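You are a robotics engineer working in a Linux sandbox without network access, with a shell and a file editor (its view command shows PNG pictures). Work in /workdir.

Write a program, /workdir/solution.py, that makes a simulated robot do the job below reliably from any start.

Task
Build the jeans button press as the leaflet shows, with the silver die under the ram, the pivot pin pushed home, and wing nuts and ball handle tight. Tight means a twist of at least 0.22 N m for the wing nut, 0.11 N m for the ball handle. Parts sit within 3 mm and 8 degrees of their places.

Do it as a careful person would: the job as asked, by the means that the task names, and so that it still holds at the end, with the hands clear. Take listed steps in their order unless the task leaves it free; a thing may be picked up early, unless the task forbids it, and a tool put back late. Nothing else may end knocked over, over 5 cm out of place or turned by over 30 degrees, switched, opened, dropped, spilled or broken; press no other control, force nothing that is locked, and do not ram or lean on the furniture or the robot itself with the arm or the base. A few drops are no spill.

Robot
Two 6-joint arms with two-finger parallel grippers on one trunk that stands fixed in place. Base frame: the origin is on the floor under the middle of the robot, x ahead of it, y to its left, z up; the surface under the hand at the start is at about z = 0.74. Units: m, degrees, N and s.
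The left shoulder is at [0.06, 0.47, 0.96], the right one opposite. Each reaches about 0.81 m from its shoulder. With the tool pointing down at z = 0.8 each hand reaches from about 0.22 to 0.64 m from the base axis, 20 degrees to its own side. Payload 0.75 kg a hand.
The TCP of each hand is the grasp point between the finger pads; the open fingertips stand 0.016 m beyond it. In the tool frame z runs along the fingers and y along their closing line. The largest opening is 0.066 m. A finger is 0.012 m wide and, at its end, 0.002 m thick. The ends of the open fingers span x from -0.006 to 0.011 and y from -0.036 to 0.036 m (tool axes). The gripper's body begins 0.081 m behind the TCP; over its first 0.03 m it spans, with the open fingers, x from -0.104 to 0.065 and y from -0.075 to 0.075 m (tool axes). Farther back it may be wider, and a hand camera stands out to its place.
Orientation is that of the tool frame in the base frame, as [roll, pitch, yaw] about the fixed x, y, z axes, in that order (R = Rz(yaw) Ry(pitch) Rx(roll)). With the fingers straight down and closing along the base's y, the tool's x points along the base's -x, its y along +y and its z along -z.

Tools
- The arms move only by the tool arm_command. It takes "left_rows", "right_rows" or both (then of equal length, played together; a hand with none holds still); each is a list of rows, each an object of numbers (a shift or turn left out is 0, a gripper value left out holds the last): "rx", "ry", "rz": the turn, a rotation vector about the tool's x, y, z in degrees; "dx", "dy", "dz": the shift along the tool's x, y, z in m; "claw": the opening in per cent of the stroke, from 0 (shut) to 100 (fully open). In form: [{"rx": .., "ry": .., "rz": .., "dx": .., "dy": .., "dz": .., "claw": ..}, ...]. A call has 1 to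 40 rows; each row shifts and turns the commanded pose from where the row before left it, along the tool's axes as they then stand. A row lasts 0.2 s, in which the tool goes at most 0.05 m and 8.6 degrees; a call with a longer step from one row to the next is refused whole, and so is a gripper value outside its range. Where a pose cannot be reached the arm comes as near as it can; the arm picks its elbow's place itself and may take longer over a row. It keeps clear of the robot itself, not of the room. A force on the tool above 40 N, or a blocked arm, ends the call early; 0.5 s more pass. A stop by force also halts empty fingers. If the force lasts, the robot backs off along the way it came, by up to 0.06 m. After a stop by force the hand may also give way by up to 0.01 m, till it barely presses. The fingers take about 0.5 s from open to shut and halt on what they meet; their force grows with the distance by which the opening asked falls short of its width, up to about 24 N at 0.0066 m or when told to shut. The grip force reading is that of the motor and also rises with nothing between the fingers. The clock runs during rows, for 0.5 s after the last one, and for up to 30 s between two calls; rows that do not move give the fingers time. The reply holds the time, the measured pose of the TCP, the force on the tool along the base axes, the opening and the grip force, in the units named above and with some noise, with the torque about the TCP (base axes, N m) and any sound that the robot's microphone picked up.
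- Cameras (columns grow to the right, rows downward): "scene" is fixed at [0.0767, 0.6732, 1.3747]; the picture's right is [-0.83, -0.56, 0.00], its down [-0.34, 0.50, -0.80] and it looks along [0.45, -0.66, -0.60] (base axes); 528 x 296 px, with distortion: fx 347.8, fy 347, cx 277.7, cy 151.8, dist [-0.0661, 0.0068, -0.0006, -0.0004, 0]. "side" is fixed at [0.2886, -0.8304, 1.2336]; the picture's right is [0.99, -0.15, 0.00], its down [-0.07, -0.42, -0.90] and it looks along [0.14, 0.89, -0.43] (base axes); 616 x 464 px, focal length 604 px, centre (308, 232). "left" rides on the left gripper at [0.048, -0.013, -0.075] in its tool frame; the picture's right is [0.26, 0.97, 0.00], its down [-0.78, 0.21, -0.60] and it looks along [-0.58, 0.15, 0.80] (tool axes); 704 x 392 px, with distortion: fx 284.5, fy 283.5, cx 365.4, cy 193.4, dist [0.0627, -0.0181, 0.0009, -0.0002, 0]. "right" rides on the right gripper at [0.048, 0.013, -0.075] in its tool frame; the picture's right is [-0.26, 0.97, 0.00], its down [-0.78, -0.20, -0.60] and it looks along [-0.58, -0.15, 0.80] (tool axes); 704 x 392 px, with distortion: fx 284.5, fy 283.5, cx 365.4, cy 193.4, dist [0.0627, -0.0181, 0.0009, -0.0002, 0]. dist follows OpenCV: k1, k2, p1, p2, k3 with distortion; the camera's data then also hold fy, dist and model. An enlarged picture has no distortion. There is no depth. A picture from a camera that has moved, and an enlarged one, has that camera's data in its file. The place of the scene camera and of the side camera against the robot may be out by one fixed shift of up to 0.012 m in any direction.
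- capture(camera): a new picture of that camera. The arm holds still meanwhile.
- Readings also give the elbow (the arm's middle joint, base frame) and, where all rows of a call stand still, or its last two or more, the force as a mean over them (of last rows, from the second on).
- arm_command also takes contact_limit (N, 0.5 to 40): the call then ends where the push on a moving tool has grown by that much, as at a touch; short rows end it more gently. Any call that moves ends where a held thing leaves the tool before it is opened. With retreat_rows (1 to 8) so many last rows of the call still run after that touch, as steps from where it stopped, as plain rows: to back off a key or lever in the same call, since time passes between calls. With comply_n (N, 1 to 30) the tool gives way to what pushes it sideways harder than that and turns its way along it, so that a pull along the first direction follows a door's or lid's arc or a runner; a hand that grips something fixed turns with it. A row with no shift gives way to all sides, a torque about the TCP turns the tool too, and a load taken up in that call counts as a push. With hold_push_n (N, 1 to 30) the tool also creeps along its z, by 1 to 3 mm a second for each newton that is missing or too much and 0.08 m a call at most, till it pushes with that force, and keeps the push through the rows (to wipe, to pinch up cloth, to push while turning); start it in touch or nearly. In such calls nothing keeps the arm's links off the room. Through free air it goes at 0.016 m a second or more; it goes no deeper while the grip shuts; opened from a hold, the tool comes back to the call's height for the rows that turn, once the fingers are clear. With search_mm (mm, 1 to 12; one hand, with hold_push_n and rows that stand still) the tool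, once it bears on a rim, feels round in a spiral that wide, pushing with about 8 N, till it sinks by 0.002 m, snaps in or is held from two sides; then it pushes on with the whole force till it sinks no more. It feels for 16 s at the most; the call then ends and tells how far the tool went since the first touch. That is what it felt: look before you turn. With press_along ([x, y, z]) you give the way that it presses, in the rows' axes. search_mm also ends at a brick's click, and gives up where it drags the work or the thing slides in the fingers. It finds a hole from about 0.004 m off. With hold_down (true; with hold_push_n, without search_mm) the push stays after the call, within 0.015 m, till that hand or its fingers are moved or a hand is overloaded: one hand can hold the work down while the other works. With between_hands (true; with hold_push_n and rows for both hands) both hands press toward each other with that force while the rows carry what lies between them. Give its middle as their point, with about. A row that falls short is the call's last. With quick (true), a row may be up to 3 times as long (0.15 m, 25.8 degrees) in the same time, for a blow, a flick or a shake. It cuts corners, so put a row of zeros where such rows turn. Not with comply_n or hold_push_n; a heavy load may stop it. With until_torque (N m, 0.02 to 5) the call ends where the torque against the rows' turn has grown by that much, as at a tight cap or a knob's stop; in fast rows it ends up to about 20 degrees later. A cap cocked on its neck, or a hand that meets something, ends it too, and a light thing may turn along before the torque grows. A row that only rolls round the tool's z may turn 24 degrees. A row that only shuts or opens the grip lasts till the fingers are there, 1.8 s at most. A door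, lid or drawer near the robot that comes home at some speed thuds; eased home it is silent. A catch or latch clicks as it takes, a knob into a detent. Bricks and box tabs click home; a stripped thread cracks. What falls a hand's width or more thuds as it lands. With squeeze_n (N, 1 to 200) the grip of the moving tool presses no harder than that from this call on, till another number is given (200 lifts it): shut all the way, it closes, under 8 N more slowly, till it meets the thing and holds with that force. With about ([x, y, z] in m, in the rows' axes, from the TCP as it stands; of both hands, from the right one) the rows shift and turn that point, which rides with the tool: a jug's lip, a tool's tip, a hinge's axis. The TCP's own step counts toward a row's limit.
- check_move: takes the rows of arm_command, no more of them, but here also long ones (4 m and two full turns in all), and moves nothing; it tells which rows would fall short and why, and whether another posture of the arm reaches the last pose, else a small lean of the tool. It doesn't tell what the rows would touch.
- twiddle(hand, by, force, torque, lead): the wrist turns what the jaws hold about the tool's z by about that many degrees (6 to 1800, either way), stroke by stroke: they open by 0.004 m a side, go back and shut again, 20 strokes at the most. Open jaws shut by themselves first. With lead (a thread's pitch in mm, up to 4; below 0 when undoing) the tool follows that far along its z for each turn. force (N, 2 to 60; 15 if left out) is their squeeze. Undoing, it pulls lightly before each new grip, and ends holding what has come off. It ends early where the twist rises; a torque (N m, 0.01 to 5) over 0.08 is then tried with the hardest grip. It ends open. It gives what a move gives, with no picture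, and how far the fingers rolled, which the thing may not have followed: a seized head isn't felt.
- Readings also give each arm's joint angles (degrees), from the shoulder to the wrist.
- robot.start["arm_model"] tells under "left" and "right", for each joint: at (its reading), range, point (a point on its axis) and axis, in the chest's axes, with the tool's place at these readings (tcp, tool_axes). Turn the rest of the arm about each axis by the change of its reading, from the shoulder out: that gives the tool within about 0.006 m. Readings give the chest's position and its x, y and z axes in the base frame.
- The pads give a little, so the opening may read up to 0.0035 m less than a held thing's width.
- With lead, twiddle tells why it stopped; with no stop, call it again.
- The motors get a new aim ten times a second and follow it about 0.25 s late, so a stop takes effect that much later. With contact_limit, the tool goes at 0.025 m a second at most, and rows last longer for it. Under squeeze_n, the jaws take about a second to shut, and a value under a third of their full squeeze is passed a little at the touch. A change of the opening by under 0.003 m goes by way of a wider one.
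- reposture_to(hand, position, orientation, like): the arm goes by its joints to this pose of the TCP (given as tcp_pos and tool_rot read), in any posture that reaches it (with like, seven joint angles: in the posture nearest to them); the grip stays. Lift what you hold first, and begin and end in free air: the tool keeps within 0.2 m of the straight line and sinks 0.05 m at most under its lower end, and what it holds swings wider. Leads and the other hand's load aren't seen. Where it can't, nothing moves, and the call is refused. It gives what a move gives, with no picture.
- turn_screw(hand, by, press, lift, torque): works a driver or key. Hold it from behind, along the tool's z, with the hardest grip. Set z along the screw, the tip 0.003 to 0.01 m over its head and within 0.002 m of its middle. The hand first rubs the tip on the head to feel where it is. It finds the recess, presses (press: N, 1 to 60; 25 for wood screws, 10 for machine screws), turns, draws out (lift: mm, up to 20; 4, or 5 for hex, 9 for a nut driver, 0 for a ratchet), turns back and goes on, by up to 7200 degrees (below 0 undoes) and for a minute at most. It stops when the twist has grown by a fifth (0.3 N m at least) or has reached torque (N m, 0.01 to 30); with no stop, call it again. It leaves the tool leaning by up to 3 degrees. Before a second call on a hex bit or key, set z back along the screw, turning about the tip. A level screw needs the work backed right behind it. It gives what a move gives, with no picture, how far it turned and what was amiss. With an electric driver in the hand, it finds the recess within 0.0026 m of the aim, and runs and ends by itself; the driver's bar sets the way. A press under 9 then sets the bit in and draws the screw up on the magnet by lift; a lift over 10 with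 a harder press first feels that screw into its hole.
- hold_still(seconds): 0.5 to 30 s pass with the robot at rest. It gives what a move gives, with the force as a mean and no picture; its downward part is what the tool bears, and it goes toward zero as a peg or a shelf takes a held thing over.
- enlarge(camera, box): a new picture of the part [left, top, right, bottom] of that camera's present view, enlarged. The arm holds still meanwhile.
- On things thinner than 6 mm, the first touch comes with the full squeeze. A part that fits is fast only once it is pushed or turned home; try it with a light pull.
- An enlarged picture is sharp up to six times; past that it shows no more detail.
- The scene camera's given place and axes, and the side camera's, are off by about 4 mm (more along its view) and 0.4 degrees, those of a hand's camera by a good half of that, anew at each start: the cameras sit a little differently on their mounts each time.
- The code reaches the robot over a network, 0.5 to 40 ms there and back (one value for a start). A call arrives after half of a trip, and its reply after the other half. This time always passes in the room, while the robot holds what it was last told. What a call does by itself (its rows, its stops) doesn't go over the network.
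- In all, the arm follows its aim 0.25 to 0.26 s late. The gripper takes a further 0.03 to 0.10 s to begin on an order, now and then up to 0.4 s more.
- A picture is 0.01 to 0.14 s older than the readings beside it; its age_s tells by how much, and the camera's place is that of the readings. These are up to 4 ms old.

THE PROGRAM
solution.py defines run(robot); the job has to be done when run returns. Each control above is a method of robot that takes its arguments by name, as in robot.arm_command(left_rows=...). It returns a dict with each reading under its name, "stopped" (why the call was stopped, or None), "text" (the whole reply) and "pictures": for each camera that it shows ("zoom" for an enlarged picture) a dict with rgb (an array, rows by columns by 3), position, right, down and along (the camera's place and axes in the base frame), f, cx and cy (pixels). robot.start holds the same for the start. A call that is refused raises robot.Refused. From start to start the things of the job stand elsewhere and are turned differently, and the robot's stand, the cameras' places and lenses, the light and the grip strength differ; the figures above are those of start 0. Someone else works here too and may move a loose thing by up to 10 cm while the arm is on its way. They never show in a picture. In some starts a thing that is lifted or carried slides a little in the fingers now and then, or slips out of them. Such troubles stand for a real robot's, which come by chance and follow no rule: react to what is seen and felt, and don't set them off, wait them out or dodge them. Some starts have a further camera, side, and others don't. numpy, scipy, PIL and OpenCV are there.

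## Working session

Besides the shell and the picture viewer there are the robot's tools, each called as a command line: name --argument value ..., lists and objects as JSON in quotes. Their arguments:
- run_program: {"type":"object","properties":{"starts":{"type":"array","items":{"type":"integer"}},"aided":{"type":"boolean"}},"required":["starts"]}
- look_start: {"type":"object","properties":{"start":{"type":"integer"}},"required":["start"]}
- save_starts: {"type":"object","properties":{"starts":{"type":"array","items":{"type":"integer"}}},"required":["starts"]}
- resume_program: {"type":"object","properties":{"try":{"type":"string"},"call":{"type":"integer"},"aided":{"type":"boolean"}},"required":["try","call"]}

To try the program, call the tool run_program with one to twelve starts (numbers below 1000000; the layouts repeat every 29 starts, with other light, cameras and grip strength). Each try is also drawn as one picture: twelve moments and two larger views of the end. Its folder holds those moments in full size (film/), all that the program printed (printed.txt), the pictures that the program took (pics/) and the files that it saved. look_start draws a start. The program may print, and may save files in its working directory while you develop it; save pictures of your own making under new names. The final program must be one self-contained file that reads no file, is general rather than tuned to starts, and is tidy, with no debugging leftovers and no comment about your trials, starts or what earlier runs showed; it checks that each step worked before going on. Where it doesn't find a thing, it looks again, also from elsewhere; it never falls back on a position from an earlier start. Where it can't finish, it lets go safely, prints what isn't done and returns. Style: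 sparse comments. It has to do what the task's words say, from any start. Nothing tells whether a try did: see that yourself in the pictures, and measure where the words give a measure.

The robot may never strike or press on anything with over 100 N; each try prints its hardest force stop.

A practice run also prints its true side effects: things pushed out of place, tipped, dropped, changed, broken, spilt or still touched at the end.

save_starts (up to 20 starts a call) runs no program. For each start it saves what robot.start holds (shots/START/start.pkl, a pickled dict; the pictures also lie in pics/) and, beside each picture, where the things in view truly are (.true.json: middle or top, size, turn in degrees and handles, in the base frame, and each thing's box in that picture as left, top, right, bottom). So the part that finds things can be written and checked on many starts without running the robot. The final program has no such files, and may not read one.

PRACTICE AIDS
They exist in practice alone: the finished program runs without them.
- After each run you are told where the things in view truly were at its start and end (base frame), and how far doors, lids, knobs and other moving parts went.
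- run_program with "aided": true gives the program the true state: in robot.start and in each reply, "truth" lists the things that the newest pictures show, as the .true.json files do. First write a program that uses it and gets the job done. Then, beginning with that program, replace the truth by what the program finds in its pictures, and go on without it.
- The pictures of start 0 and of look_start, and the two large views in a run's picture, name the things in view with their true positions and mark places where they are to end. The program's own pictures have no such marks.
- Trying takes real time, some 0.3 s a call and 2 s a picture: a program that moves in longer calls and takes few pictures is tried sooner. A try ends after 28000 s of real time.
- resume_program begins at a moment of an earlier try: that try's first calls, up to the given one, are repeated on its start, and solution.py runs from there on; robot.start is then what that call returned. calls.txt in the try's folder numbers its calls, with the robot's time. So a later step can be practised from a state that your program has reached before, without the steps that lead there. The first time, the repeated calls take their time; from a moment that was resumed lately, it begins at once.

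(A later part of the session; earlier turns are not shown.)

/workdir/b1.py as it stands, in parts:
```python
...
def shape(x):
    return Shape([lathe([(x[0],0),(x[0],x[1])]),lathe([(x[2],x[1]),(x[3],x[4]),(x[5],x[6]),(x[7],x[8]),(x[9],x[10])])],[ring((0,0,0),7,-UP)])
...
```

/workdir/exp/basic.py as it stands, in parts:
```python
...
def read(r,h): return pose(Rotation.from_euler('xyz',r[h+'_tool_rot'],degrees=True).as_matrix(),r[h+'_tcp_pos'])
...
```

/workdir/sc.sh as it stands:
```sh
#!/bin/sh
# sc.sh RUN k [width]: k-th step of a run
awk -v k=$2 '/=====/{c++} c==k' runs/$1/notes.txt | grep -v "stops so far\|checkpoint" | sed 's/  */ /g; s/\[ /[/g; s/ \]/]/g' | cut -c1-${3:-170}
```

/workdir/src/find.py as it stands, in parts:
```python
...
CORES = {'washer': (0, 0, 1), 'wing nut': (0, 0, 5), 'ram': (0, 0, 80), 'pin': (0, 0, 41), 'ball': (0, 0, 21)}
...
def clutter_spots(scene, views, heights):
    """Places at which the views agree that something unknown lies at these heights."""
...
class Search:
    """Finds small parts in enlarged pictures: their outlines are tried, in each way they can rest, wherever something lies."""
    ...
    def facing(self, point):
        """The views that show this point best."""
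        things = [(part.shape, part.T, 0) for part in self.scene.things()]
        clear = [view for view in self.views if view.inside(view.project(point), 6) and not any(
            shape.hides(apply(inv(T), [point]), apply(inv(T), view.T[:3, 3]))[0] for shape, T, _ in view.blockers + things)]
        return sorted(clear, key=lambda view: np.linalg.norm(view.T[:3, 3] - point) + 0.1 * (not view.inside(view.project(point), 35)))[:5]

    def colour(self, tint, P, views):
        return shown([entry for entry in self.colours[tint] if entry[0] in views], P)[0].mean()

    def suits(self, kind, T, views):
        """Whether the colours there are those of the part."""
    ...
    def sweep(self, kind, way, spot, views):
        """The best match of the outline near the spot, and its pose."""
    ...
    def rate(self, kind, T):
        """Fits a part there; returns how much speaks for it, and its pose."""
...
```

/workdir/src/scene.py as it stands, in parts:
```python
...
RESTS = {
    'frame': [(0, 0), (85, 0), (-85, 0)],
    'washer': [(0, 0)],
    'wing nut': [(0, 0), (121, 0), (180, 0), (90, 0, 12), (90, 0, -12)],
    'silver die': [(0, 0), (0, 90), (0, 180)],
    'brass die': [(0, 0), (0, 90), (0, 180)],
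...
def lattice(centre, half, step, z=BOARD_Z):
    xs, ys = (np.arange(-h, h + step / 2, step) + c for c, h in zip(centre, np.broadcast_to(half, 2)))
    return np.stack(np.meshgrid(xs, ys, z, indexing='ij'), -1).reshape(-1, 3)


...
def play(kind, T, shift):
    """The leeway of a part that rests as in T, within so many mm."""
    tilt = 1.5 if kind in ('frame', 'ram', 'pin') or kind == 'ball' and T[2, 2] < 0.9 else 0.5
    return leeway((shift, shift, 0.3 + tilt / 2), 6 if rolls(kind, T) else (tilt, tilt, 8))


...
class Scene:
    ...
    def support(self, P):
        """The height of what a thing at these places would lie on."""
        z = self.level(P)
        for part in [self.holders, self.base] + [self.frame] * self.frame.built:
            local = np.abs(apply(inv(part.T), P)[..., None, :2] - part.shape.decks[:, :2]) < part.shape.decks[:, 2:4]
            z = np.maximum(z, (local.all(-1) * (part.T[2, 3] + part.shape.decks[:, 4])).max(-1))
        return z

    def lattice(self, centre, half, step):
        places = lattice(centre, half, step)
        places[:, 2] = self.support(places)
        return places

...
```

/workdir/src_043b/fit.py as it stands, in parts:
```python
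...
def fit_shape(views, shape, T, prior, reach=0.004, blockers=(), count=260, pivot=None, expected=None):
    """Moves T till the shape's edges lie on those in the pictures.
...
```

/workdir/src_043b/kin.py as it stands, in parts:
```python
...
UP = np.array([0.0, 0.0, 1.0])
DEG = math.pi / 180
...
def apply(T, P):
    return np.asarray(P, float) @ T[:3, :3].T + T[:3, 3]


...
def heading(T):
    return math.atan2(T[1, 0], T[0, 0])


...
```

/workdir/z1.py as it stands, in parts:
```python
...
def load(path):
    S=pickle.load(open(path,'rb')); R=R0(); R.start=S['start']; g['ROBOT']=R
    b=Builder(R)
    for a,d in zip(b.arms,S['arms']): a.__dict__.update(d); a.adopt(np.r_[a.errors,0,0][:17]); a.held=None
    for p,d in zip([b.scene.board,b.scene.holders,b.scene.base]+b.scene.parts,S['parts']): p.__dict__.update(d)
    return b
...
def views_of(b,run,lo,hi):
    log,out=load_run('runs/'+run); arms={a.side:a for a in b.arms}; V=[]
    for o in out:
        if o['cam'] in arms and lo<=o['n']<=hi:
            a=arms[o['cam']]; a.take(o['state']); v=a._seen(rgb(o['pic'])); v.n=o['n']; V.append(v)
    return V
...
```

```bash
cd /workdir; export OMP_NUM_THREADS=1; cat ov3.py | head -40; python ov3.py 4 0.55 045_start396:199,200,213,214,221,222 045_start378:842,843,858,859,866,871; cat src/find.py | sed -n 120,323p
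```

```text
"""ov3.py cols scale run:n,n : pictures with the fitted (red) and prior (blue) edges"""
from tools import *
import cv2
g=lib('src/kin.py','src/cam.py','src/shapes.py','src/fit.py'); globals().update(g)
cols=int(sys.argv[1]); k=float(sys.argv[2]); tiles=[]
for spec in sys.argv[3:]:
    run,ns=spec.split(':'); d='runs/'+run
    log,out=load_run(d); S=pickle.load(open(d+'/stash.pkl','rb'))
    for n in map(int,ns.split(',')):
        o=min(out,key=lambda o:abs(o['n']-n)); n=o['n']; v=View(rgb(o['pic']))
        im=cv2.resize(v.rgb,None,fx=k,fy=k,interpolation=cv2.INTER_AREA if k<1 else cv2.INTER_CUBIC)
        for s,T in [(s,T) for s in S for T,m in s.get('views',[]) if m==n]:
            v.T=T
            for key,col in (('T0',(0,90,255)),('T',(255,0,0)))[0 if os.environ.get('B') else 1:]:
                for q in (edge_points(v,SHAPES[s['kind']],s[key],[],250)[1]+.5)*k-.5: cv2.circle(im,(int(q[0]*16),int(q[1]*16)),12,col,-1,cv2.LINE_AA,4)
        cv2.putText(im,f'{run[-7:]} {n}',(5,14),0,.5,(255,255,0),1); tiles.append(cv2.resize(im,(int(704*k),int(392*k))))
while len(tiles)%cols: tiles.append(tiles[0]*0)
Image.fromarray(np.vstack([np.hstack(tiles[i:i+cols]) for i in range(0,len(tiles),cols)])).save('tmp/ov.png')

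def find_board(views, near):
    """The board, whose middle lies on a grid line one way and between two the other way."""
    places = lattice((np.round(near[:2] / GRID) + (0.5, 0)) * GRID, 0.12, GRID)
    return pose(None, vote(tint_maps(views, 'grey'), border(0.2, 0.33), border(0.22, 0.35, TABLE_Z - BOARD_Z), places, [0])[0])


def find_tinted(scene, views, part):
    """The pose of the frame or the lever, found by its colour, or None."""
    maps = tint_maps(views, TINTS[part.kind], screens=[(other.shape, other.T, 0) for other in scene.parts if other.built])
    cells = scene.lattice(scene.board.T[:2, 3], AREA, 0.006) + UP * 0.008
    cells = cells[shown(maps, cells)[0] > 0.65]
    if len(cells) < 8:
        return None
    maps = [entry for entry in maps if entry[0].inside(entry[0].project(cells), -60).any()]
    views = [entry[0] for entry in maps]
    fits, blockers = [], [(other.shape, other.T, -0.0002) for other in scene.things(part)]
    for way in RESTS[part.kind]:
        skin = apply(lying(part.kind, way, 0), part.shape.skin)
        inner, outer = skin[::len(skin) // 50], border(*(np.abs(skin[:, :2]).max(0) + 0.012))
        middle, heading, _ = vote(maps, inner, outer, scene.lattice(np.median(cells, 0), 0.06, 0.012), np.radians(range(0, 360, 12)))
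        for turn in (0, math.pi):
            place, yaw, _ = vote(maps, inner, outer, scene.lattice(middle, 0.012, 0.003), heading + turn + np.radians(range(-9, 10, 3)))
            T = scene.rest(part.kind, way, yaw, place)
            for shift, reach in ((5, 0.01), (3, 0.005), (1.5, 0.002)):
                T, share, _ = fit_shape(views, part.shape, T, leeway((shift, shift, 0.6 * shift), 0.5 * shift), reach, blockers, 200)
            fits.append((share * shown(maps, apply(T, part.shape.skin[::9]))[0].mean() ** 2, share, T))
        note(part.kind, way, [np.round(f[:2], 2) * 100 for f in fits[-2:]])
        if max(fit[0] for fit in fits) > 0.5 or max(fit[1] for fit in fits) > 0.68:
            break
    _, share, T = max(fits, key=lambda fit: fit[0] * fit[1])
    return T if share > 0.4 else None


def gradients(rgb):
    """The picture's colour gradient as a tensor, so that its strength across any direction can be read off."""
    img = blur(rgb, 1.0)
    gx, gy = (cv2.Sobel(img, -1, *order, ksize=3) / 8 for order in ((1, 0), (0, 1)))
    return np.dstack([(gx * gx).sum(2), (gx * gy).sum(2), (gy * gy).sum(2)]) / (img.mean(2, keepdims=True) / 120 + 0.15)


def edge_maps(view):
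    """For eight directions: how clear an edge runs across that direction at or near each pixel."""
    xx, xy, yy = np.moveaxis(gradients(view.rgb), -1, 0)
    maps = []
    for angle in np.arange(8) * math.pi / 8:
        c, s = math.cos(angle), math.sin(angle)
        across = np.maximum(c * c * xx + 2 * c * s * xy + s * s * yy, 0)
        clear = across / (across + 60 + 8 * np.abs(xx + yy - across))
        maps.append(blur(cv2.dilate(clear, np.ones((4, 4), np.uint8)), 1.5)[::2, ::2])
    return (np.array(maps) * 255).astype(np.uint8)


def coarse_gradients(view):
    """The gradients of a picture without the board's grid lines."""
    return gradients(cv2.morphologyEx(view.rgb, cv2.MORPH_OPEN, np.ones((3, 3), np.uint8)))


def texture(view):
    tensor = coarse_gradients(view)
    return chart(view, blur(over(np.sqrt(tensor[..., 0] + tensor[..., 2]), 3, 9), 4), ~covered(view, view.blockers))


def clutter(scene, view):
    """How thickly edges of more than one direction lie that belong to nothing known, and where that can be told."""
    tensor = coarse_gradients(view)
    power = tensor[..., 0] + tensor[..., 2] + 1e-6
    flat = [scene.board, scene.base, scene.holders] + [scene.frame] * scene.frame.built
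    hidden = covered(view, view.blockers + [(part.shape, part.T, 0) for part in scene.things(*flat)])
    known = hidden.astype(np.uint8)
    for part in flat:
        for u, v in edge_points(view, part.shape, part.T, (), 900)[1].astype(int):
            cv2.circle(known, (u, v), 4, 1, -1)
    weight = over(np.sqrt(power), 4, 11) * (known == 0) / power
    xx, xy, yy = np.moveaxis(blur(tensor * weight[..., None], 9), -1, 0)
    return chart(view, xx + yy - np.hypot(xx - yy, 2 * xy), ~hidden)


def clutter_spots(scene, views, heights):
    """Places at which the views agree that something unknown lies at these heights."""
    maps, spots = [clutter(scene, view) for view in views], []
    cells = scene.lattice(scene.board.T[:2, 3], AREA, 0.004)
    for height in heights:
        level = shown(maps, cells + UP * height)[0].reshape(len(np.unique(cells[:, 0])), -1).astype(np.float32)
        peaks = np.flatnonzero((level == cv2.dilate(level, np.ones((7, 7), np.uint8))) & (level > 0.02))
        spots += [(cells[k], height) for k in peaks[np.argsort(-level.flat[peaks])][:24]]
    return spots


class Search:
    """Finds small parts in enlarged pictures: their outlines are tried, in each way they can rest, wherever something lies."""

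    def __init__(self, scene, views):
        self.scene, self.views = scene, views
        self.edges = functools.lru_cache(None)(edge_maps)
        self.colours = {tint: tint_maps(views, tint, 0) for tint in set(HUES.values())}
        self.colours['texture'] = [texture(view) for view in views]

    def facing(self, point):
        """The views that show this point best."""
        things = [(part.shape, part.T, 0) for part in self.scene.things()]
        clear = [view for view in self.views if view.inside(view.project(point), 6) and not any(
            shape.hides(apply(inv(T), [point]), apply(inv(T), view.T[:3, 3]))[0] for shape, T, _ in view.blockers + things)]
        return sorted(clear, key=lambda view: np.linalg.norm(view.T[:3, 3] - point) + 0.1 * (not view.inside(view.project(point), 35)))[:5]

    def colour(self, tint, P, views):
        return shown([entry for entry in self.colours[tint] if entry[0] in views], P)[0].mean()

    def suits(self, kind, T, views):
        """Whether the colours there are those of the part."""
        core = apply(T, np.add(CORES.get(kind, (0, 0, 17)), lattice((0, 0), 3, 3, (-3, 3))) / 1000)
        if kind in HUES:
            return self.colour(HUES[kind], core, views) > 0.42
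        if self.colour('texture', core, views) < {'spring': 0.2, 'ram': 0}.get(kind, 0.04):
            return False
        return (self.colour('black', core, views) < 0.75 or kind == 'spring') and (self.colour('brass', core, views) < 0.4 or kind == 'washer')

    def sweep(self, kind, way, spot, views):
        """The best match of the outline near the spot, and its pose."""
        shape, best = SHAPES[kind], (0, None)
        span = 0 if max(way) % 180 == 0 and kind != 'wing nut' else math.pi * (1 if max(way) % 180 == 0 or kind == 'spring' else 2)
        start = shifted(lying(kind, way, 0), spot)
        half = np.maximum(np.ptp(apply(start, shape.corners), axis=0)[:2] / 2 + 0.002, 0.012)
        shifts = lattice((0, 0), half, 0.0025, 0)
        for yaw in np.arange(0, span + 1e-6, 0.0042 / half.max()):
            T, moves, total, count = turned(start, spot, UP * yaw), shifts @ rot_z(yaw).T, 0, 25
            moves[:, 2] = self.scene.support(spot + moves) - spot[2]
            for view in views:
                P, _, normal = edge_points(view, shape, T, (), 50)
                v, u = cells_of(view.project(P + moves[:, None]), self.edges(view))
                sector = np.round(np.arctan2(normal[:, 1], normal[:, 0]) * 8 / math.pi).astype(int) % 8
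                total, count = total + self.edges(view)[sector, v, u].sum(1) / 255, count + len(P)
            if total.max() / count > best[0]:
                best = total.max() / count, shifted(T, moves[total.argmax()])
        return best

    def rate(self, kind, T):
        """Fits a part there; returns how much speaks for it, and its pose."""
        shape = SHAPES[kind]
        centre = apply(T, shape.middle)
        views = self.facing(centre + UP * 0.004)
        blockers = [(part.shape, part.T, 0.001 if part.shape.radius < 0.06 else -0.0002) for part in self.scene.things()]
        if not views or any(other.gap(apply(inv(U) @ T, shape.skin)).min() < -0.002 for other, U, _ in blockers):
            return -1, T
        T, share, count = fit_shape(views, shape, T, play(kind, T, 2), 0.003, blockers, 120)
        score = (share * count / (count + 20) - {'spring': 0.25, 'wing nut': 0.27}.get(kind, 0.3)) * shape.radius ** 0.3 * 3
        letdowns = sum(other == kind and math.dist(place, centre) < 0.01 for other, place in self.scene.letdowns)
        if letdowns:
            score = min(score, 0.141 + 0.01 / letdowns)
        return score if self.suits(kind, T, views) else -1, T

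    def matches(self, spot, height, kinds):
        """What may lie at this spot, or stand there with its top at that height."""
        views, near = self.facing(spot + UP * height)[:3], lattice(spot, 0.012, 0.004, spot[2] + height)
        tinted = {tint: self.colour(tint, near, views) > 0.04 for tint in self.colours}
        found = [(*self.sweep(kind, way, spot, views), kind) for kind in kinds for way in RESTS[kind]
                 if views and tinted.get(HUES.get(kind), True) and (height < 0.05 or kind == 'ram' and way[1] != 86)]
        found = sorted((m for m in found if m[0] > 0.25 and self.suits(m[2], m[1], views)), key=lambda m: -m[0])
        stash(spot=(spot, height, 0, [(m[2], m[0]) for m in found]))
        return [(*self.rate(kind, T), kind) for _, T, kind in found[:6]]

    def find(self, parts):
        """Gives as many of these parts as can be found their poses, the surest first; returns the spots left unexplained."""
        options, tried, spots = [], [], []
        for heights, least in (((0.008,), 0.27), ((0.008, 0.08), 0.22), ((0.008, 0.08), 0.14)):
            kinds = {part.kind for part in parts if part.T is None}
            spots = clutter_spots(self.scene, self.views, heights) if kinds else []
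            for spot, height in spots:
                if all(np.linalg.norm(spot + UP * height - other) > 0.006 for other in tried):
                    tried.append(spot + UP * height)
                    options += self.matches(spot, height, kinds)
            while max([0] + [option[0] for option in options]) > least:
                options.sort(key=lambda option: option[0])
                before, T, kind = options.pop()
                part = next((part for part in parts if part.kind == kind and part.T is None), None)
                score, T = self.rate(kind, T) if part else (0, T)
                if score < before - 0.03:
                    options.append((score, T, kind))
                    continue
                centre = apply(T, part.shape.middle)
                rival = max([0] + [value for value, U, other in options if np.linalg.norm(apply(U, SHAPES[other].middle) - centre) < 0.025
                                   and (other != kind or abs(U[2, 2] - T[2, 2]) > 0.3 and kind != 'spring')])
                part.doubtful = score < max(0.2, rival + 0.05) or len(self.facing(centre + UP * 0.004)) < 2
                part.T = T
                note('found', kind, part.centre * 1e3, round(float(T[2, 2]), 2), score, 'rival', rival, 'DOUBT' * bool(part.doubtful))
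        if all(part.T is not None for part in parts):
            return []
        return [spot for spot, _ in clutter_spots(self.scene, self.views, (0.008,))[:4]]


def fit_pin(view, P, blockers):
    """The pose of the pin that sticks in the fork, where it may droop, and the share of its edges found; P is its pose when home."""
    maps, shape = tint_maps([view], 'brass', 0), SHAPES['pin']
    head, beyond = (lattice((0, 0), 0.005, 0.005, heights) for heights in ((0.033, 0.038, 0.043, 0.048), (0.06, 0.064)))
    mouth, poses = apply(P, (0, 0, 0.031)), []
    for short, droop, yaw in itertools.product(range(0, 28, 2), (0, 5, 10), (0, -7, 7)):
        if max(droop, abs(yaw)) <= 2 + short / 2:
            poses.append(turned(at(P, 0, 0, short), mouth, (np.cross(UP, P[:3, 2]) * droop + UP * yaw) * DEG))
    poses.sort(key=lambda T: shown(maps, apply(T, beyond))[0].mean() / 2 - shown(maps, apply(T, head))[0].mean())
    prior, fits = leeway((1.5, 1.5, 3), (3, 3, 10), P[:3, :3]), []
    for T, spin in itertools.product(poses[:12], range(0, 60, 15)):
        T, share, count = fit_shape([view], shape, T @ pose(rot_z(spin * DEG)), prior, 0.003, blockers, 160, (0, 0, 0.041))
        fits.append((share * count / (count + 10) * over(shown(maps, apply(T, head))[0].mean(), 0.1, 0.4), T))
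    return max(fits, key=lambda fit: fit[0])[::-1]
```

View /workdir/tmp/ov.png

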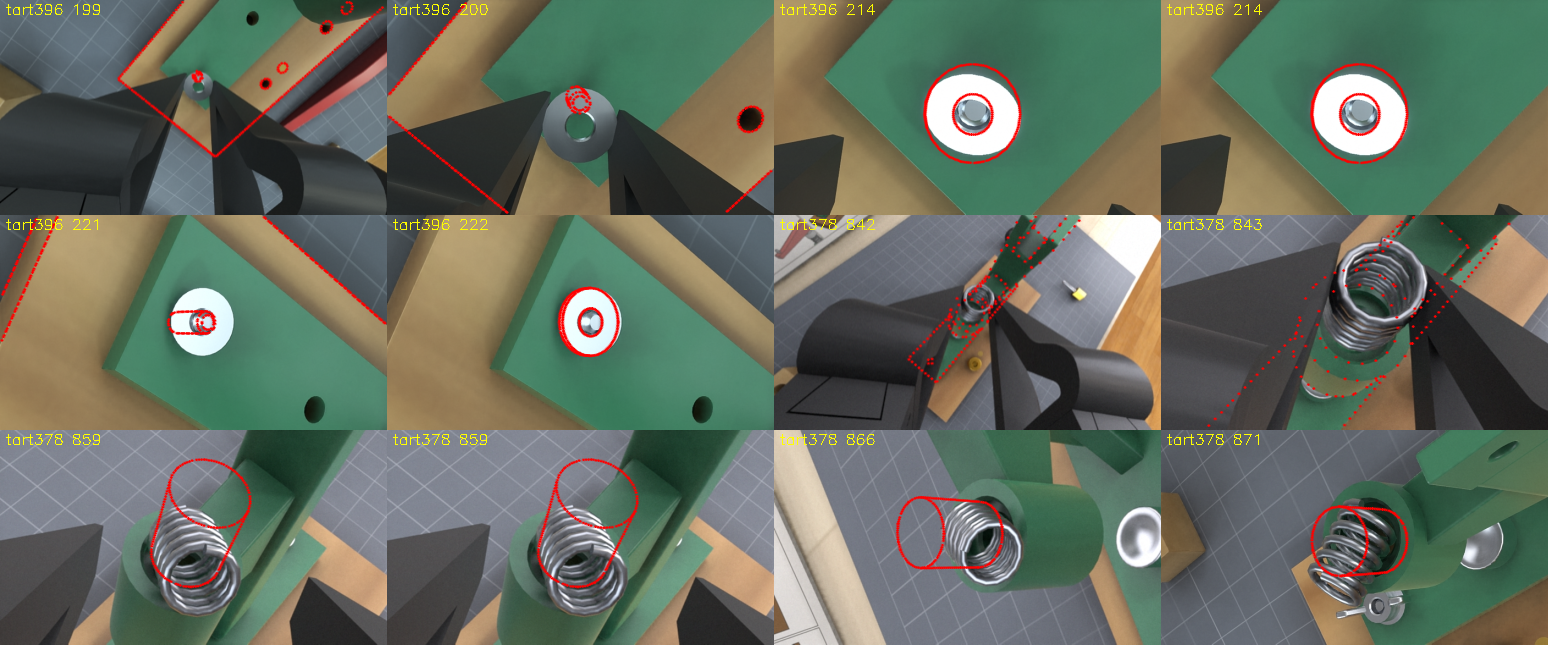

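```bash
cd /workdir; export OMP_NUM_THREADS=1; cat z1.py; sed -n 60,152p src/shapes.py | grep -n "spring\|'ram'\|'frame'" -A4 | head -50; for r in runs/045_* runs/043_*; do b=$(basename $r); echo "$b: $(./sc.sh $b 10 400 | grep ' press ' | head -1 | cut -d' ' -f3-24 | cut -c1-190)"; done
```

```text
from tools import *
import time
np.set_printoptions(precision=1,suppress=True,legacy='1.25')
g={}
for n in 'kin cam shapes fit arm scene plan find job devlog'.split(): exec(compile(open(f'src/{n}.py').read(),f'src/{n}.py','exec'),g)
globals().update({k:v for k,v in g.items() if not k.startswith('__')})
class R0:
    n=0
    class Refused(Exception): pass
def load(path):
    S=pickle.load(open(path,'rb')); R=R0(); R.start=S['start']; g['ROBOT']=R
    b=Builder(R)
    for a,d in zip(b.arms,S['arms']): a.__dict__.update(d); a.adopt(np.r_[a.errors,0,0][:17]); a.held=None
    for p,d in zip([b.scene.board,b.scene.holders,b.scene.base]+b.scene.parts,S['parts']): p.__dict__.update(d)
    return b
def show(b):
    print('board',b.scene.board.T[:3,3]*1e3,'base',b.scene.base.T[:3,3]*1e3,round(heading(b.scene.base.T)/DEG))
    for p in b.scene.parts: print(' ',p.kind,None if p.T is None else (p.centre*1e3,round(float(p.T[2,2]),2),round(heading(p.T)/DEG)),p.built)
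    print([ (a.side,a.chain.shoulder) for a in b.arms])
def views_of(b,run,lo,hi):
    log,out=load_run('runs/'+run); arms={a.side:a for a in b.arms}; V=[]
    for o in out:
        if o['cam'] in arms and lo<=o['n']<=hi:
            a=arms[o['cam']]; a.take(o['state']); v=a._seen(rgb(o['pic'])); v.n=o['n']; V.append(v)
    return V
def flush(ind='   '):
    for l in g['_LOG']: print(ind,l[:220])
    g['_LOG'].clear()
54:    'frame': Shape([box(-99.9, 99.9, -24, 24, 0, 9.9), box(14.3, 41.7, -13, 13, 9.9, 146),
55-                    box(14.3, 41.7, 6.6, 13.4, 146, 170), box(14.3, 41.7, -13.4, -6.6, 146, 170),
56-                    slab([(0.5, 9.9), (14.3, 9.9), (14.3, 38.5)], -6, 6),
57-                    slab([(-17, 86), (14.3, 69), (14.3, 111), (-17, 106.7)], -9.5, 9.5), lathe([(16, 76.3), (16, 115)], -30.2)],
58-                   [ring((x, 0, 9.9), d) for x, d in ((-85, 7), (85, 7), (57, 7), (-30, 8.4))] + [ring((-30.2, 0, 115), 22.8)]
--
66:    'spring': Shape([lathe([(9.2, 0.3), (9.2, 25.3)])], [ring((0, 0, 24.5), 14), ring((0, 0, 1), 14, -UP)]),
67:    'ram': Shape([lathe([(5, 0), (6, 1), (6, 74)], sides=16), lathe([(11, 74), (11, 85), (10, 86)])]),
68-    'lever': Shape([slab([(-82, 0), (-82, 7.7), (-62, 7.7), (-62, 0)], -5.8, 5.8),
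69-                    slab([(-62, 0), (-62, 7.7), (18, 19.8), (82, 19.8), (82, 0)], -5.8, 5.8),
70-                    lathe([(3, 7.7), (3, 15), (2, 16)], -72, 0, 12)], [ring((68.2, 5.8 * s, 10), 6.5, (0, s, 0)) for s in (-1, 1)], 0.3),
71-    'pin': Shape([lathe([(1.7, 0), (2.9, 2), (2.9, 31)], sides=12), lathe([(9.2, 31), (9.2, 49), (8.2, 50)], sides=6)]),
045_start377: 1.5/69.3 1.1/64.6 0.7/59.7 0.3/55.0 0.7/47.7 1.0/44.5 0.2/38.9 0.1/33.6 0.5/28.0 0.2/23.5 0.5/19.3 0.5/13.5 0.3/8.0 0.3/3.5 0.5/-0.3 0.8/-2.5 turn [-0.6 -0.8 -0.9]
045_start378: 1.4/69.4 2.1/65.7 2.6/61.8 0.7/56.1 1.0/52.9 1.5/51.9 2.0/50.6 2.5/50.6 2.5/50.5 2.2/50.4 1.8/50.3 3.0/50.3 1.7/49.9 1.3/49.6 1.2/49.7 1.3/49.6 2.6/40.6 3.2/40.7 3.5/40.7 3.3/40.6 2.8/40.3 2
045_start380: 1.4/67.5 0.9/61.0 0.5/54.8 0.5/49.9 0.3/46.1 0.5/40.4 0.5/35.8 0.8/28.4 0.7/23.3 0.9/17.7 0.9/12.7 0.8/6.4 1.0/3.4 1.0/0.8 0.9/0.6 0.4/-1.3 turn [0.2 -0.1 0.2]
045_start382: 1.2/69.4 0.9/67.6 0.3/62.8 1.0/59.8 0.1/50.8 0.2/48.1 0.5/45.1 0.6/42.0 0.7/37.9 0.4/34.2 0.3/29.8 0.5/24.3 0.4/19.1 0.3/12.9 0.3/10.1 0.5/4.8 0.4/1.0 0.6/-0.1 0.5/-0.5 0.5/-0.5 0.5/-0.5 tur
045_start386: 0.7/70.3 0.6/63.0 0.4/57.7 0.2/53.1 0.4/47.2 0.3/44.3 0.8/37.8 1.1/32.2 0.5/27.3 1.0/22.5 1.3/15.7 0.6/12.1 0.6/7.6 0.5/2.4 0.5/2.3 0.4/1.9 0.6/1.5 0.3/0.6 0.3/-0.6 0.4/-0.6 0.4/-0.6 turn
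045_start387: 1.0/70.1 0.6/65.5 0.6/60.3 0.2/55.1 0.5/49.8 0.7/45.9 1.0/41.4 0.6/36.8 0.5/32.6 0.3/24.3 0.6/20.8 0.3/14.5 0.4/7.6 0.4/4.4 0.2/2.9 0.6/-1.0 0.5/-1.3 turn [-1.2 -0.9 1.2]
045_start389: 0.7/70.4 1.9/69.1 3.6/65.3 4.0/63.2 2.4/55.1 1.2/51.0 2.4/50.6 1.9/50.6 1.8/50.5 0.9/49.9 1.1/49.9 2.4/49.6 1.4/49.4 0.4/49.6 1.8/49.5 1.9/49.4 0.5/48.7 0.4/48.7 0.5/48.6 0.5/48.6 2.9/47.6 1
045_start391: 1.6/69.7 1.4/63.2 0.9/58.5 0.5/55.8 0.8/48.6 0.4/44.9 0.9/41.7 1.0/38.4 0.4/32.5 1.2/29.7 1.2/24.7 0.7/18.5 0.8/12.8 0.8/9.1 0.7/4.3 0.4/1.9 0.8/-0.7 0.7/-1.2 turn [-1.8 -1.6 1.8]
045_start393: 1.2/69.4 0.6/63.5 1.6/57.4 0.9/52.2 1.5/44.4 1.7/38.2 1.2/33.0 1.2/28.7 1.5/23.1 1.1/19.4 1.2/16.9 1.1/15.9 1.2/14.1 1.4/13.5 0.6/3.3 0.5/1.4 0.6/-0.2 0.4/-0.6 0.2/-0.6 0.4/-0.6 turn [-1.
045_start396: 2.5/66.6 1.7/62.3 1.4/58.8 0.7/52.1 0.4/47.1 0.6/43.2 0.3/36.2 0.5/30.5 0.6/24.7 0.3/19.3 0.5/14.3 0.4/7.6 0.3/3.2 0.1/1.2 0.4/0.5 0.5/0.5 0.5/0.5 turn [0.5 -1.3 -0.2]
045_start397: 1.5/68.7 0.7/62.8 0.7/58.3 1.0/52.8 0.6/47.8 0.7/43.7 0.1/38.8 0.3/30.8 1.0/23.6 0.7/19.0 0.7/13.3 0.7/8.7 0.5/5.1 0.6/-0.9 0.4/-0.9 0.2/-1.0 turn [-0.2 -0.6 0.6]
045_start398: 2.0/67.0 2.0/60.6 1.7/56.0 1.3/49.9 1.3/45.9 1.2/40.7 0.9/33.8 0.5/26.5 0.1/20.4 0.2/14.0 0.2/7.2 0.2/1.2 0.3/-0.7 0.4/-0.8 0.4/-0.9 turn [-1.9 -1.2 1.9]
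043_start20: 1.3/70.4 0.4/65.7 0.6/59.7 0.3/54.8 0.7/50.9 0.4/45.5 0.5/39.9 0.2/35.7 0.3/30.5 0.7/24.3 0.8/19.2 0.0/14.8 0.7/9.1 0.3/5.8 0.9/-0.7 0.9/-0.8 0.1/-0.7 turn [-0.2 -0.9 0.2]
043_start21: 1.0/70.1 1.7/68.1 1.3/62.1 1.1/58.9 0.6/52.9 1.1/46.2 2.1/45.0 1.3/40.6 0.5/34.0 0.1/27.4 0.2/21.4 0.2/15.8 0.7/11.6 0.2/4.6 0.2/0.1 0.5/-0.9 0.4/-0.9 0.4/-1.0 turn [-1. -0.2 -0.7]
043_start22: 0.4/70.0 0.2/64.7 0.9/59.1 1.1/54.5 1.0/49.6 0.6/45.4 0.8/40.8 0.8/34.0 0.8/29.0 0.4/23.6 0.5/20.4 0.4/16.2 1.6/9.9 1.1/3.9 1.3/1.9 1.0/-0.6 0.9/-0.7 0.9/-0.7 turn [-0.1 -0.4 1.]
043_start23: 1.2/68.9 1.3/64.6 0.9/56.9 1.3/49.6 2.0/40.7 2.2/37.0 2.4/32.5 2.3/27.1 2.6/19.3 2.6/18.0 2.3/14.6 1.7/8.7 1.5/2.4 1.5/2.2 1.5/2.0 1.5/1.3 1.3/0.2 1.4/-0.4 1.1/-1.5 turn [-1.8 -3.
043_start24: 1.2/65.1 0.7/60.1 1.2/58.3 0.7/54.4 0.6/47.2 0.3/42.2 0.7/38.7 0.4/32.8 0.4/26.1 0.5/21.6 0.3/15.3 0.0/10.6 0.6/7.6 0.5/2.1 0.2/0.6 0.3/0.5 0.3/0.4 turn [0.4 -1. 0.3]
043_start25: 1.7/70.4 1.1/64.1 0.3/58.2 0.4/54.1 0.2/48.2 0.1/42.6 0.4/37.2 0.5/32.9 0.8/28.2 0.2/24.2 0.6/16.0 1.2/8.7 1.0/4.8 1.0/0.8 1.1/-1.3 turn [-1. -1.7 0.2]
043_start26: 0.5/70.3 0.8/69.0 0.2/61.4 0.2/59.2 0.2/52.1 0.2/48.7 0.5/45.7 0.9/41.6 0.7/37.1 0.2/31.2 0.3/27.7 0.4/20.8 0.3/17.0 0.3/12.5 0.5/8.6 0.5/5.2 0.8/1.5 0.9/0.0 1.0/0.0 0.9/0.0 turn [0.9
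043_start27: 1.1/67.6 0.7/63.1 0.6/59.5 0.6/54.6 0.7/50.5 0.2/45.7 0.3/37.7 0.5/34.1 0.5/28.8 0.6/23.5 0.3/17.3 0.4/14.3 0.5/7.1 0.2/5.7 0.4/0.8 0.4/0.3 0.9/-1.2 turn [-0.7 -0.4 -0.9]
043_start28: 1.8/69.8 1.1/67.6 0.9/63.5 1.1/56.9 0.6/48.6 0.6/44.9 0.5/41.2 1.1/37.3 0.4/32.9 0.3/27.4 0.7/21.5 1.0/17.1 1.2/9.6 1.0/4.8 0.8/2.5 0.6/0.8 0.6/-0.4 0.6/-0.7 0.5/-0.8 turn [-0.3 -0.3
043_start355: 1.7/68.1 1.6/63.4 0.3/57.6 0.8/52.2 0.6/48.0 0.4/44.2 0.3/39.0 0.1/33.4 0.2/28.7 0.3/22.6 0.5/16.8 0.4/12.3 0.4/7.0 0.2/3.4 0.3/1.9 0.8/-0.1 0.4/-1.2 turn [-1.6 -1.2 0.2]
043_start360: 0.5/66.0 2.3/62.6 1.3/55.9 1.5/50.4 1.8/44.9 2.1/41.2 1.6/37.7 1.4/33.7 1.1/29.1 0.9/24.9 0.4/18.2 0.6/13.0 0.7/10.2 0.5/4.5 0.3/1.3 0.2/-0.3 0.3/-0.6 0.5/-0.7 turn [-0.4 -0.8 -0.2]
043_start367: the press is not where it was 
```

```bash
cd /workdir; for r in runs/045_* runs/043_*; do b=$(basename $r); echo "$b: $(./sc.sh $b 9 400 | grep ' press \|gauge\| fit ' | sed -n 3,5p | cut -d' ' -f2-14 | cut -c1-70 | tr '\n' '|')"; done; export OMP_NUM_THREADS=1; python ov3.py 4 0.55 045_start377:992,993,995,996,1002,1005,1007,1008 045_start389:935,937,998,1073
```

```text
045_start377: 
045_start378: gauge spring [-0.7 -0.1 -0.5] [-0.3 -9.2 -0.2] 0.753 3|press 0.8/2.5 0.7/2.1 0.5/1.9 0.5/1.9 turn [0.4 -0.1 0.]|fit spring [0.2 -0.4 5.9] [0.3 -0.3 0.5] 0.25 189 2|
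045_start380: gauge spring [-0.7 0.3 -0.5] [-1.2 -1.1 -0.2] 0.767 3|press 0.8/2.9 0.9/3.0 1.2/2.8 1.2/2.8 0.6/2.7 0.5/-1.5 turn [-0.5 -0.7|fit spring [0.2 -0.4 -1.3] [-0.1 -0.7 0.6] 0.817 126 1|
045_start382: gauge spring [0. 0.1 0.1] [-0.6 1.3 -0.6] 0.788 3|press 0.8/1.6 0.6/1.6 0.4/1.7 0.4/1.6 turn [-0.8 -0.6 0.3]|fit spring [-0.6 1.1 -0.9] [0.2 0.2 -0.9] 0.766 127 1|
045_start386: gauge spring [-0.3 0.2 -0.2] [-0.1 2.2 0.] 0.718 3|press 0.5/2.5 1.0/2.9 1.8/3.3 0.7/0.9 0.5/0.9 0.5/0.9 turn [-0.4 -1.2 |fit spring [-1.4 0.9 -0.3] [1.4 0.5 2.8] 0.701 129 1|
045_start387: gauge spring [-0.9 0.1 0.7] [0.8 -2. 0.3] 0.756 3|press 0.1/3.3 0.1/3.3 0.2/3.3 0.2/3.3 2.0/-0.6 0.7/-1.2 turn [-0.6 -0.|fit spring [0.3 -0.4 -1.9] [0.3 -0.6 -0.9] 0.814 130 1|
045_start389: gauge spring [-0.6 0.2 0.3] [-0.9 -1. -0.2] 0.704 3|press 0.5/2.9 0.6/2.4 0.6/1.9 0.8/1.1 1.0/1.1 1.0/1.0 turn [-0.3 -0.5 |fit spring [-0.5 1. 0.] [-0. -0.1 1.6] 0.475 129 2|
045_start391: gauge spring [-0.2 0. 0.3] [-0.2 -0.1 -0.1] 0.756 3|press 1.2/3.0 0.3/2.2 0.2/1.8 0.3/-1.1 turn [-0.5 -1.4 -0.]|fit spring [-0.5 1. -0.1] [0.1 0.5 0.3] 0.8 127 1|
045_start393: gauge spring [0.4 -0.3 -0.4] [-0.1 6.3 -0.2] 0.75 3|press 0.1/2.6 0.6/2.0 0.4/1.9 0.5/1.7 0.6/1.6 turn [-0.6 -1.3 0.3]|fit spring [-0.6 1. 0.6] [0. 0.1 0.5] 0.747 129 1|
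045_start396: gauge spring [-0.1 -0. 0.8] [-0.8 -0.6 -0.9] 0.766 3|press 1.1/3.5 1.0/2.9 0.9/2.9 0.5/2.5 0.9/2.1 1.0/2.0 1.0/-0.2 1.1/-1.|fit spring [-1.6 0.5 0.6] [-0.3 -0.2 -0.9] 0.724 132 1|
045_start397: gauge spring [0.1 -0. -0.2] [0. 0.5 -0.1] 0.742 3|press 1.2/2.8 0.8/1.3 0.5/0.8 1.0/-1.1 turn [-0.9 -1.9 -0.7]|fit spring [0.2 0.6 -1.9] [0.4 0.4 -0.1] 0.75 125 1|
045_start398: gauge spring [-0.2 -0. -0.] [-0.6 0.9 -0.6] 0.766 3|press 0.6/2.8 0.5/2.6 0.7/1.0 0.8/-0.4 0.8/-0.4 1.5/-0.6 turn [-0.5 -0|fit spring [0.3 0.3 -2.4] [0.2 0.1 0.1] 0.703 126 1|
043_start20: gauge spring [0.2 -0.2 -0.3] [-0.2 -0.2 -0.2] 0.753 3|gauge spring [-0.1 0. 0.2] [-0.4 -0.2 -0.2] 0.731 3|press 1.4/2.4 0.5/1.1 0.6/-1.5 turn [-0.7 -0. -0.5]|
043_start21: gauge spring [-0.2 -0. 0.] [-0.4 1.5 -0.4] 0.777 3|press 0.9/1.5 0.8/0.4 0.7/-0.1 0.6/-0.3 0.7/-0.2 turn [-0.8 -1.2 -0.9]|fit spring [-0.5 1.2 0.4] [-0.1 0. -0.5] 0.813 124 1|
043_start22: gauge spring [-0.7 -0.1 0.8] [-0.2 0.6 -0.2] 0.776 3|press 0.6/2.0 0.5/2.0 0.7/0.9 0.8/0.9 0.9/0.9 turn [-0.9 -0.4 0.9]|fit spring [0.6 1.3 0.7] [0.1 -0. -0.1] 0.774 123 1|
043_start23: gauge spring [0.4 0.2 -0.3] [-1.8 1.2 -0.4] 0.71 3|press 0.7/3.2 0.2/-0.1 0.2/-0.6 0.5/-0.9 0.4/-1.0 turn [-1.1 -1.2 -0.5|fit spring [-0.7 0.9 -1.1] [0.5 -0.5 -0.5] 0.752 122 1|
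043_start24: gauge spring [0.6 -0. -0.2] [-0.5 1.9 -0.3] 0.796 3|press 0.4/3.2 0.5/3.0 0.5/3.0 0.6/2.9 0.3/1.5 0.3/1.4 0.2/1.2 turn [-1|fit spring [-0.6 1.7 -0.6] [0.4 0. 1.8] 0.789 128 1|
043_start25: gauge spring [0.4 -0.3 0.1] [-0.1 -1.6 -0.] 0.789 3|press 0.3/2.5 0.3/-0.2 0.4/-1.1 turn [0.3 -0.8 1.3]|fit spring [-0.4 -0.3 -2.1] [0.6 -0.2 0.1] 0.764 125 1|
043_start26: gauge spring [-0.3 -0. 0.3] [-0.5 0. -0.2] 0.826 3|press 0.7/2.1 0.9/0.8 1.2/0.0 1.5/-0.1 1.6/-0.1 turn [-0.5 -0.2 -0.4]|fit spring [-0. -0.1 -0.3] [-0.2 0.1 -0.7] 0.738 126 1|
043_start27: gauge spring [0. 0.1 0.1] [-0.2 1. -0.2] 0.784 3|press 1.3/3.0 0.8/2.6 0.6/-0.4 0.4/-0.8 0.4/-0.9 0.6/-0.9 turn [-1.1 -|fit spring [0.1 -0.2 -1.4] [0. 0.7 -0.2] 0.771 129 1|
043_start28: gauge spring [0.2 0.2 -0.5] [0.3 0.3 0.1] 0.757 3|press 0.4/3.4 0.2/1.8 0.2/0.2 0.4/0.1 0.4/0.1 turn [0.7 -1.3 -0.1]|fit spring [0.2 -0.8 1.9] [-0. 0.1 0.2] 0.848 134 1|
043_start355: gauge spring [-0.2 -0.1 0.1] [-0.8 -4.2 -0.1] 0.707 3|press 1.4/2.4 0.8/-1.0 0.7/-1.3 turn [-0.4 -0.7 0.4]|fit spring [0.4 -0.3 0.1] [-0.1 -0.5 0.] 0.825 126 1|
043_start360: gauge spring [-0.1 0. -0.5] [-0.2 -2.4 -0.1] 0.769 3|press 2.6/0.8 1.2/0.2 1.2/0.2 0.9/0.1 turn [0.3 -0.8 0.7]|fit spring [0.5 0.2 -1.8] [0. 0.2 0.1] 0.878 128 1|
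043_start367: gauge spring [-0.1 0.3 -0.] [0.3 -0.2 0.3] 0.787 3|SETBACK the press is not where it was |gauge spring [-1.1 0.1 0.] [-0.2 -9.2 -0.1] 0.781 3|
```

View /workdir/tmp/ov.png

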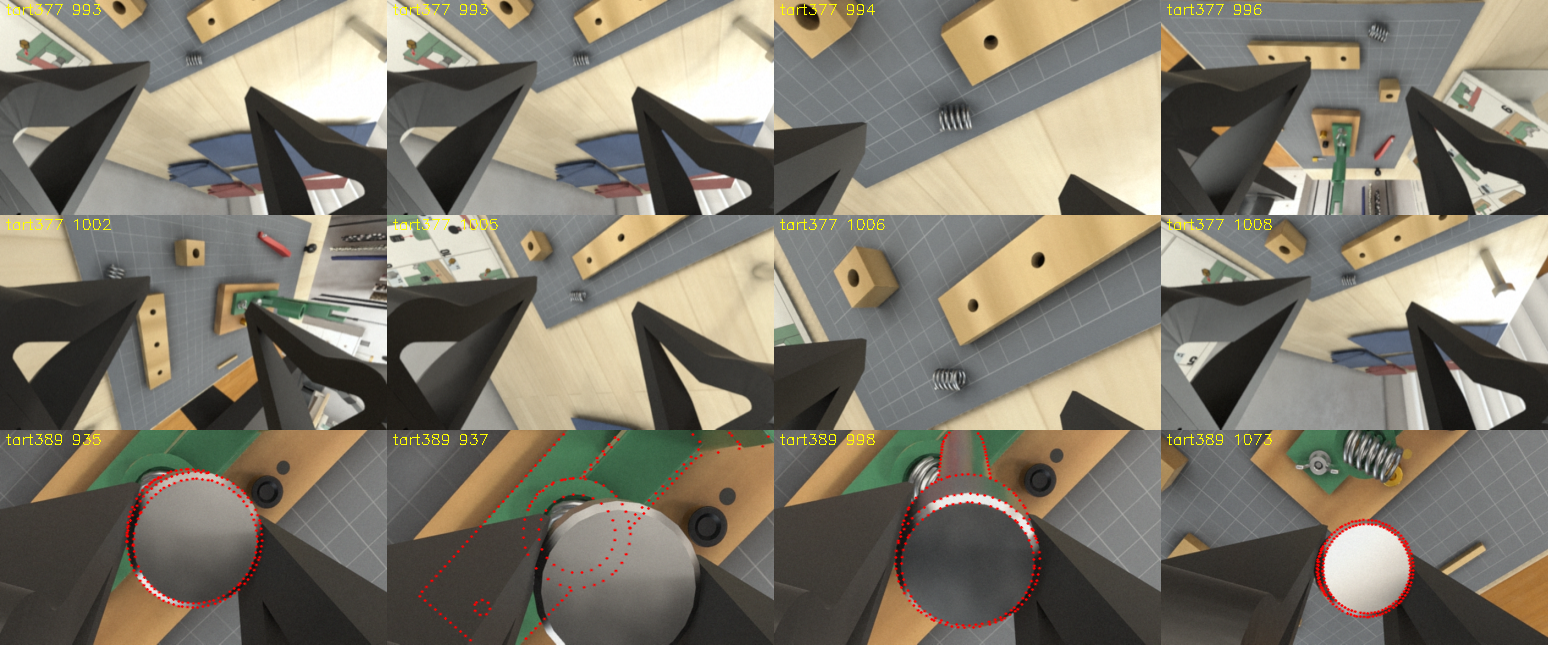

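```bash
cd /workdir; export OMP_NUM_THREADS=1; grep -n "def play" -A12 src/*.py | cut -d- -f3- | head -16; grep -n "def lying" -A10 src/*.py | cut -d- -f3-|head -12; grep -n "def lattice" -A10 src/scene.py | sed -n 8,30p; grep -n "^AREA\|^CORES\|^HUES" src/*.py; grep -n "def support" -A8 src/scene.py
cat > z5.py <<'E'
exec(open('z1.py').read())
run='045_start377'
b=load(f'runs/{run}/state_7.pkl'); sp=b.scene.parts[8]; sp.T=None
V=[v for v in views_of(b,run,990,997) if not v.dist.any()]
S=Search(b.scene,V); true=np.array([.564,.289,.748])
print(len(V),[np.round(s[0]*1e3) for s in clutter_spots(b.scene,V,(0.008,))[:6]])
spot=np.r_[true[:2],b.scene.support(true)]
for s,_ in clutter_spots(b.scene,V,(0.008,)):
    if np.linalg.norm((s-spot)[:2])<.025:
        views=S.facing(s+UP*.008)[:3]
        for way in RESTS['spring']:
            sc,T=S.sweep('spring',way,s,views)
            core=apply(T, np.add(CORES.get('spring'), lattice((0, 0), 3, 3, (-3, 3))) / 1000) if 'spring' in CORES else apply(T, np.add((0,0,17), lattice((0, 0), 3, 3, (-3, 3))) / 1000)
            r=S.rate('spring',T)
            print(s*1e3,len(views),way,round(sc,2),'suits',S.suits('spring',T,views),[round(float(S.colour(t,core,views)),2) for t in ('texture','black','brass')],'rate',round(r[0],3),apply(r[1],sp.shape.middle)*1e3,round(heading(r[1])/DEG), round(fit_shape(views,sp.shape,r[1],play('spring',r[1],2),.003,[],120)[1],2))
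E
python z5.py
```

```text
src/scene.py:62:def play(kind, T, shift):
    """The leeway of a part that rests as in T, within so many mm."""
    tilt = 1.5 if kind in ('frame', 'ram', 'pin') or kind == 'ball' and T[2, 2] < 0.9 else 0.5
    return leeway((shift, shift, 0.3 + tilt / 2), 6 if rolls(kind, T) else (tilt, tilt, 8))


class Part:
    def __init__(self, kind, T=None):
        self.kind, self.shape, self.T = kind, SHAPES[kind], T
        self.built = self.doubtful = self.snug = False
        self.seat, self.failed, self.forks, self.turns = None, [], [], 0.0

    @property
src/scene.py:51:def lying(kind, way, yaw):
    """The pose of a part that rests in this way with its middle over the origin."""
    shape, R = SHAPES[kind], rot_z(yaw) @ rot(np.radians([*way[:2], 0])) @ rot_z(sum(way[2:]) * DEG)
    return pose(R, -np.r_[(R @ shape.middle)[:2], (shape.corners @ R[2]).min()])


def rolls(kind, T):
    """Whether this is a wing nut on the side of its hub."""
    return kind == 'wing nut' and abs(T[2, 2]) < 0.25


53-    shape, R = SHAPES[kind], rot_z(yaw) @ rot(np.radians([*way[:2], 0])) @ rot_z(sum(way[2:]) * DEG)
54-    return pose(R, -np.r_[(R @ shape.middle)[:2], (shape.corners @ R[2]).min()])
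55-
56-
--
129:    def lattice(self, centre, half, step):
130-        places = lattice(centre, half, step)
131-        places[:, 2] = self.support(places)
132-        return places
133-
134-    def room(self, P):
135-        """The least gap between these points and the table, the leaflet behind the board, and the robot's stand."""
136-        leaflet = self.board.T[0, 3] + 0.222 + 0.45 * (P[:, 2] - TABLE_Z) - P[:, 0]
137-        return min((P[:, 2] - self.level(P, 0.002)).min(), leaflet.min(), np.maximum(P[:, 0] - 0.205, P[:, 2] - 0.86).min())
138-
139-    def rest(self, kind, way, yaw, place):
src/find.py:4:HUES = {'ball': 'dark', 'black die': 'black', 'brass die': 'brass', 'pin': 'brass'}
src/find.py:5:CORES = {'washer': (0, 0, 1), 'wing nut': (0, 0, 5), 'ram': (0, 0, 80), 'pin': (0, 0, 41), 'ball': (0, 0, 21)}
src/find.py:6:AREA = (0.22, 0.52)
121:    def support(self, P):
122-        """The height of what a thing at these places would lie on."""
123-        z = self.level(P)
124-        for part in [self.holders, self.base] + [self.frame] * self.frame.built:
125-            local = np.abs(apply(inv(part.T), P)[..., None, :2] - part.shape.decks[:, :2]) < part.shape.decks[:, 2:4]
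126-            z = np.maximum(z, (local.all(-1) * (part.T[2, 3] + part.shape.decks[:, 4])).max(-1))
127-        return z
128-
129-    def lattice(self, centre, half, step):
2 [array([574., 280., 746.]), array([594., 176., 776.]), array([518., 248., 760.]), array([614., 160., 746.]), array([466., 252., 760.]), array([418., 256., 760.])]
[574. 280. 746.] 2 (0, 0) 0.39 suits True [0.76, 0.11, 0.0] rate -0.021 [573.3 292.3 758.8] 1 0.26
[574. 280. 746.] 2 (0, 90) 0.37 suits True [0.85, 0.27, 0.0] rate -0.004 [572.8 287.3 755. ] -16 0.31
```

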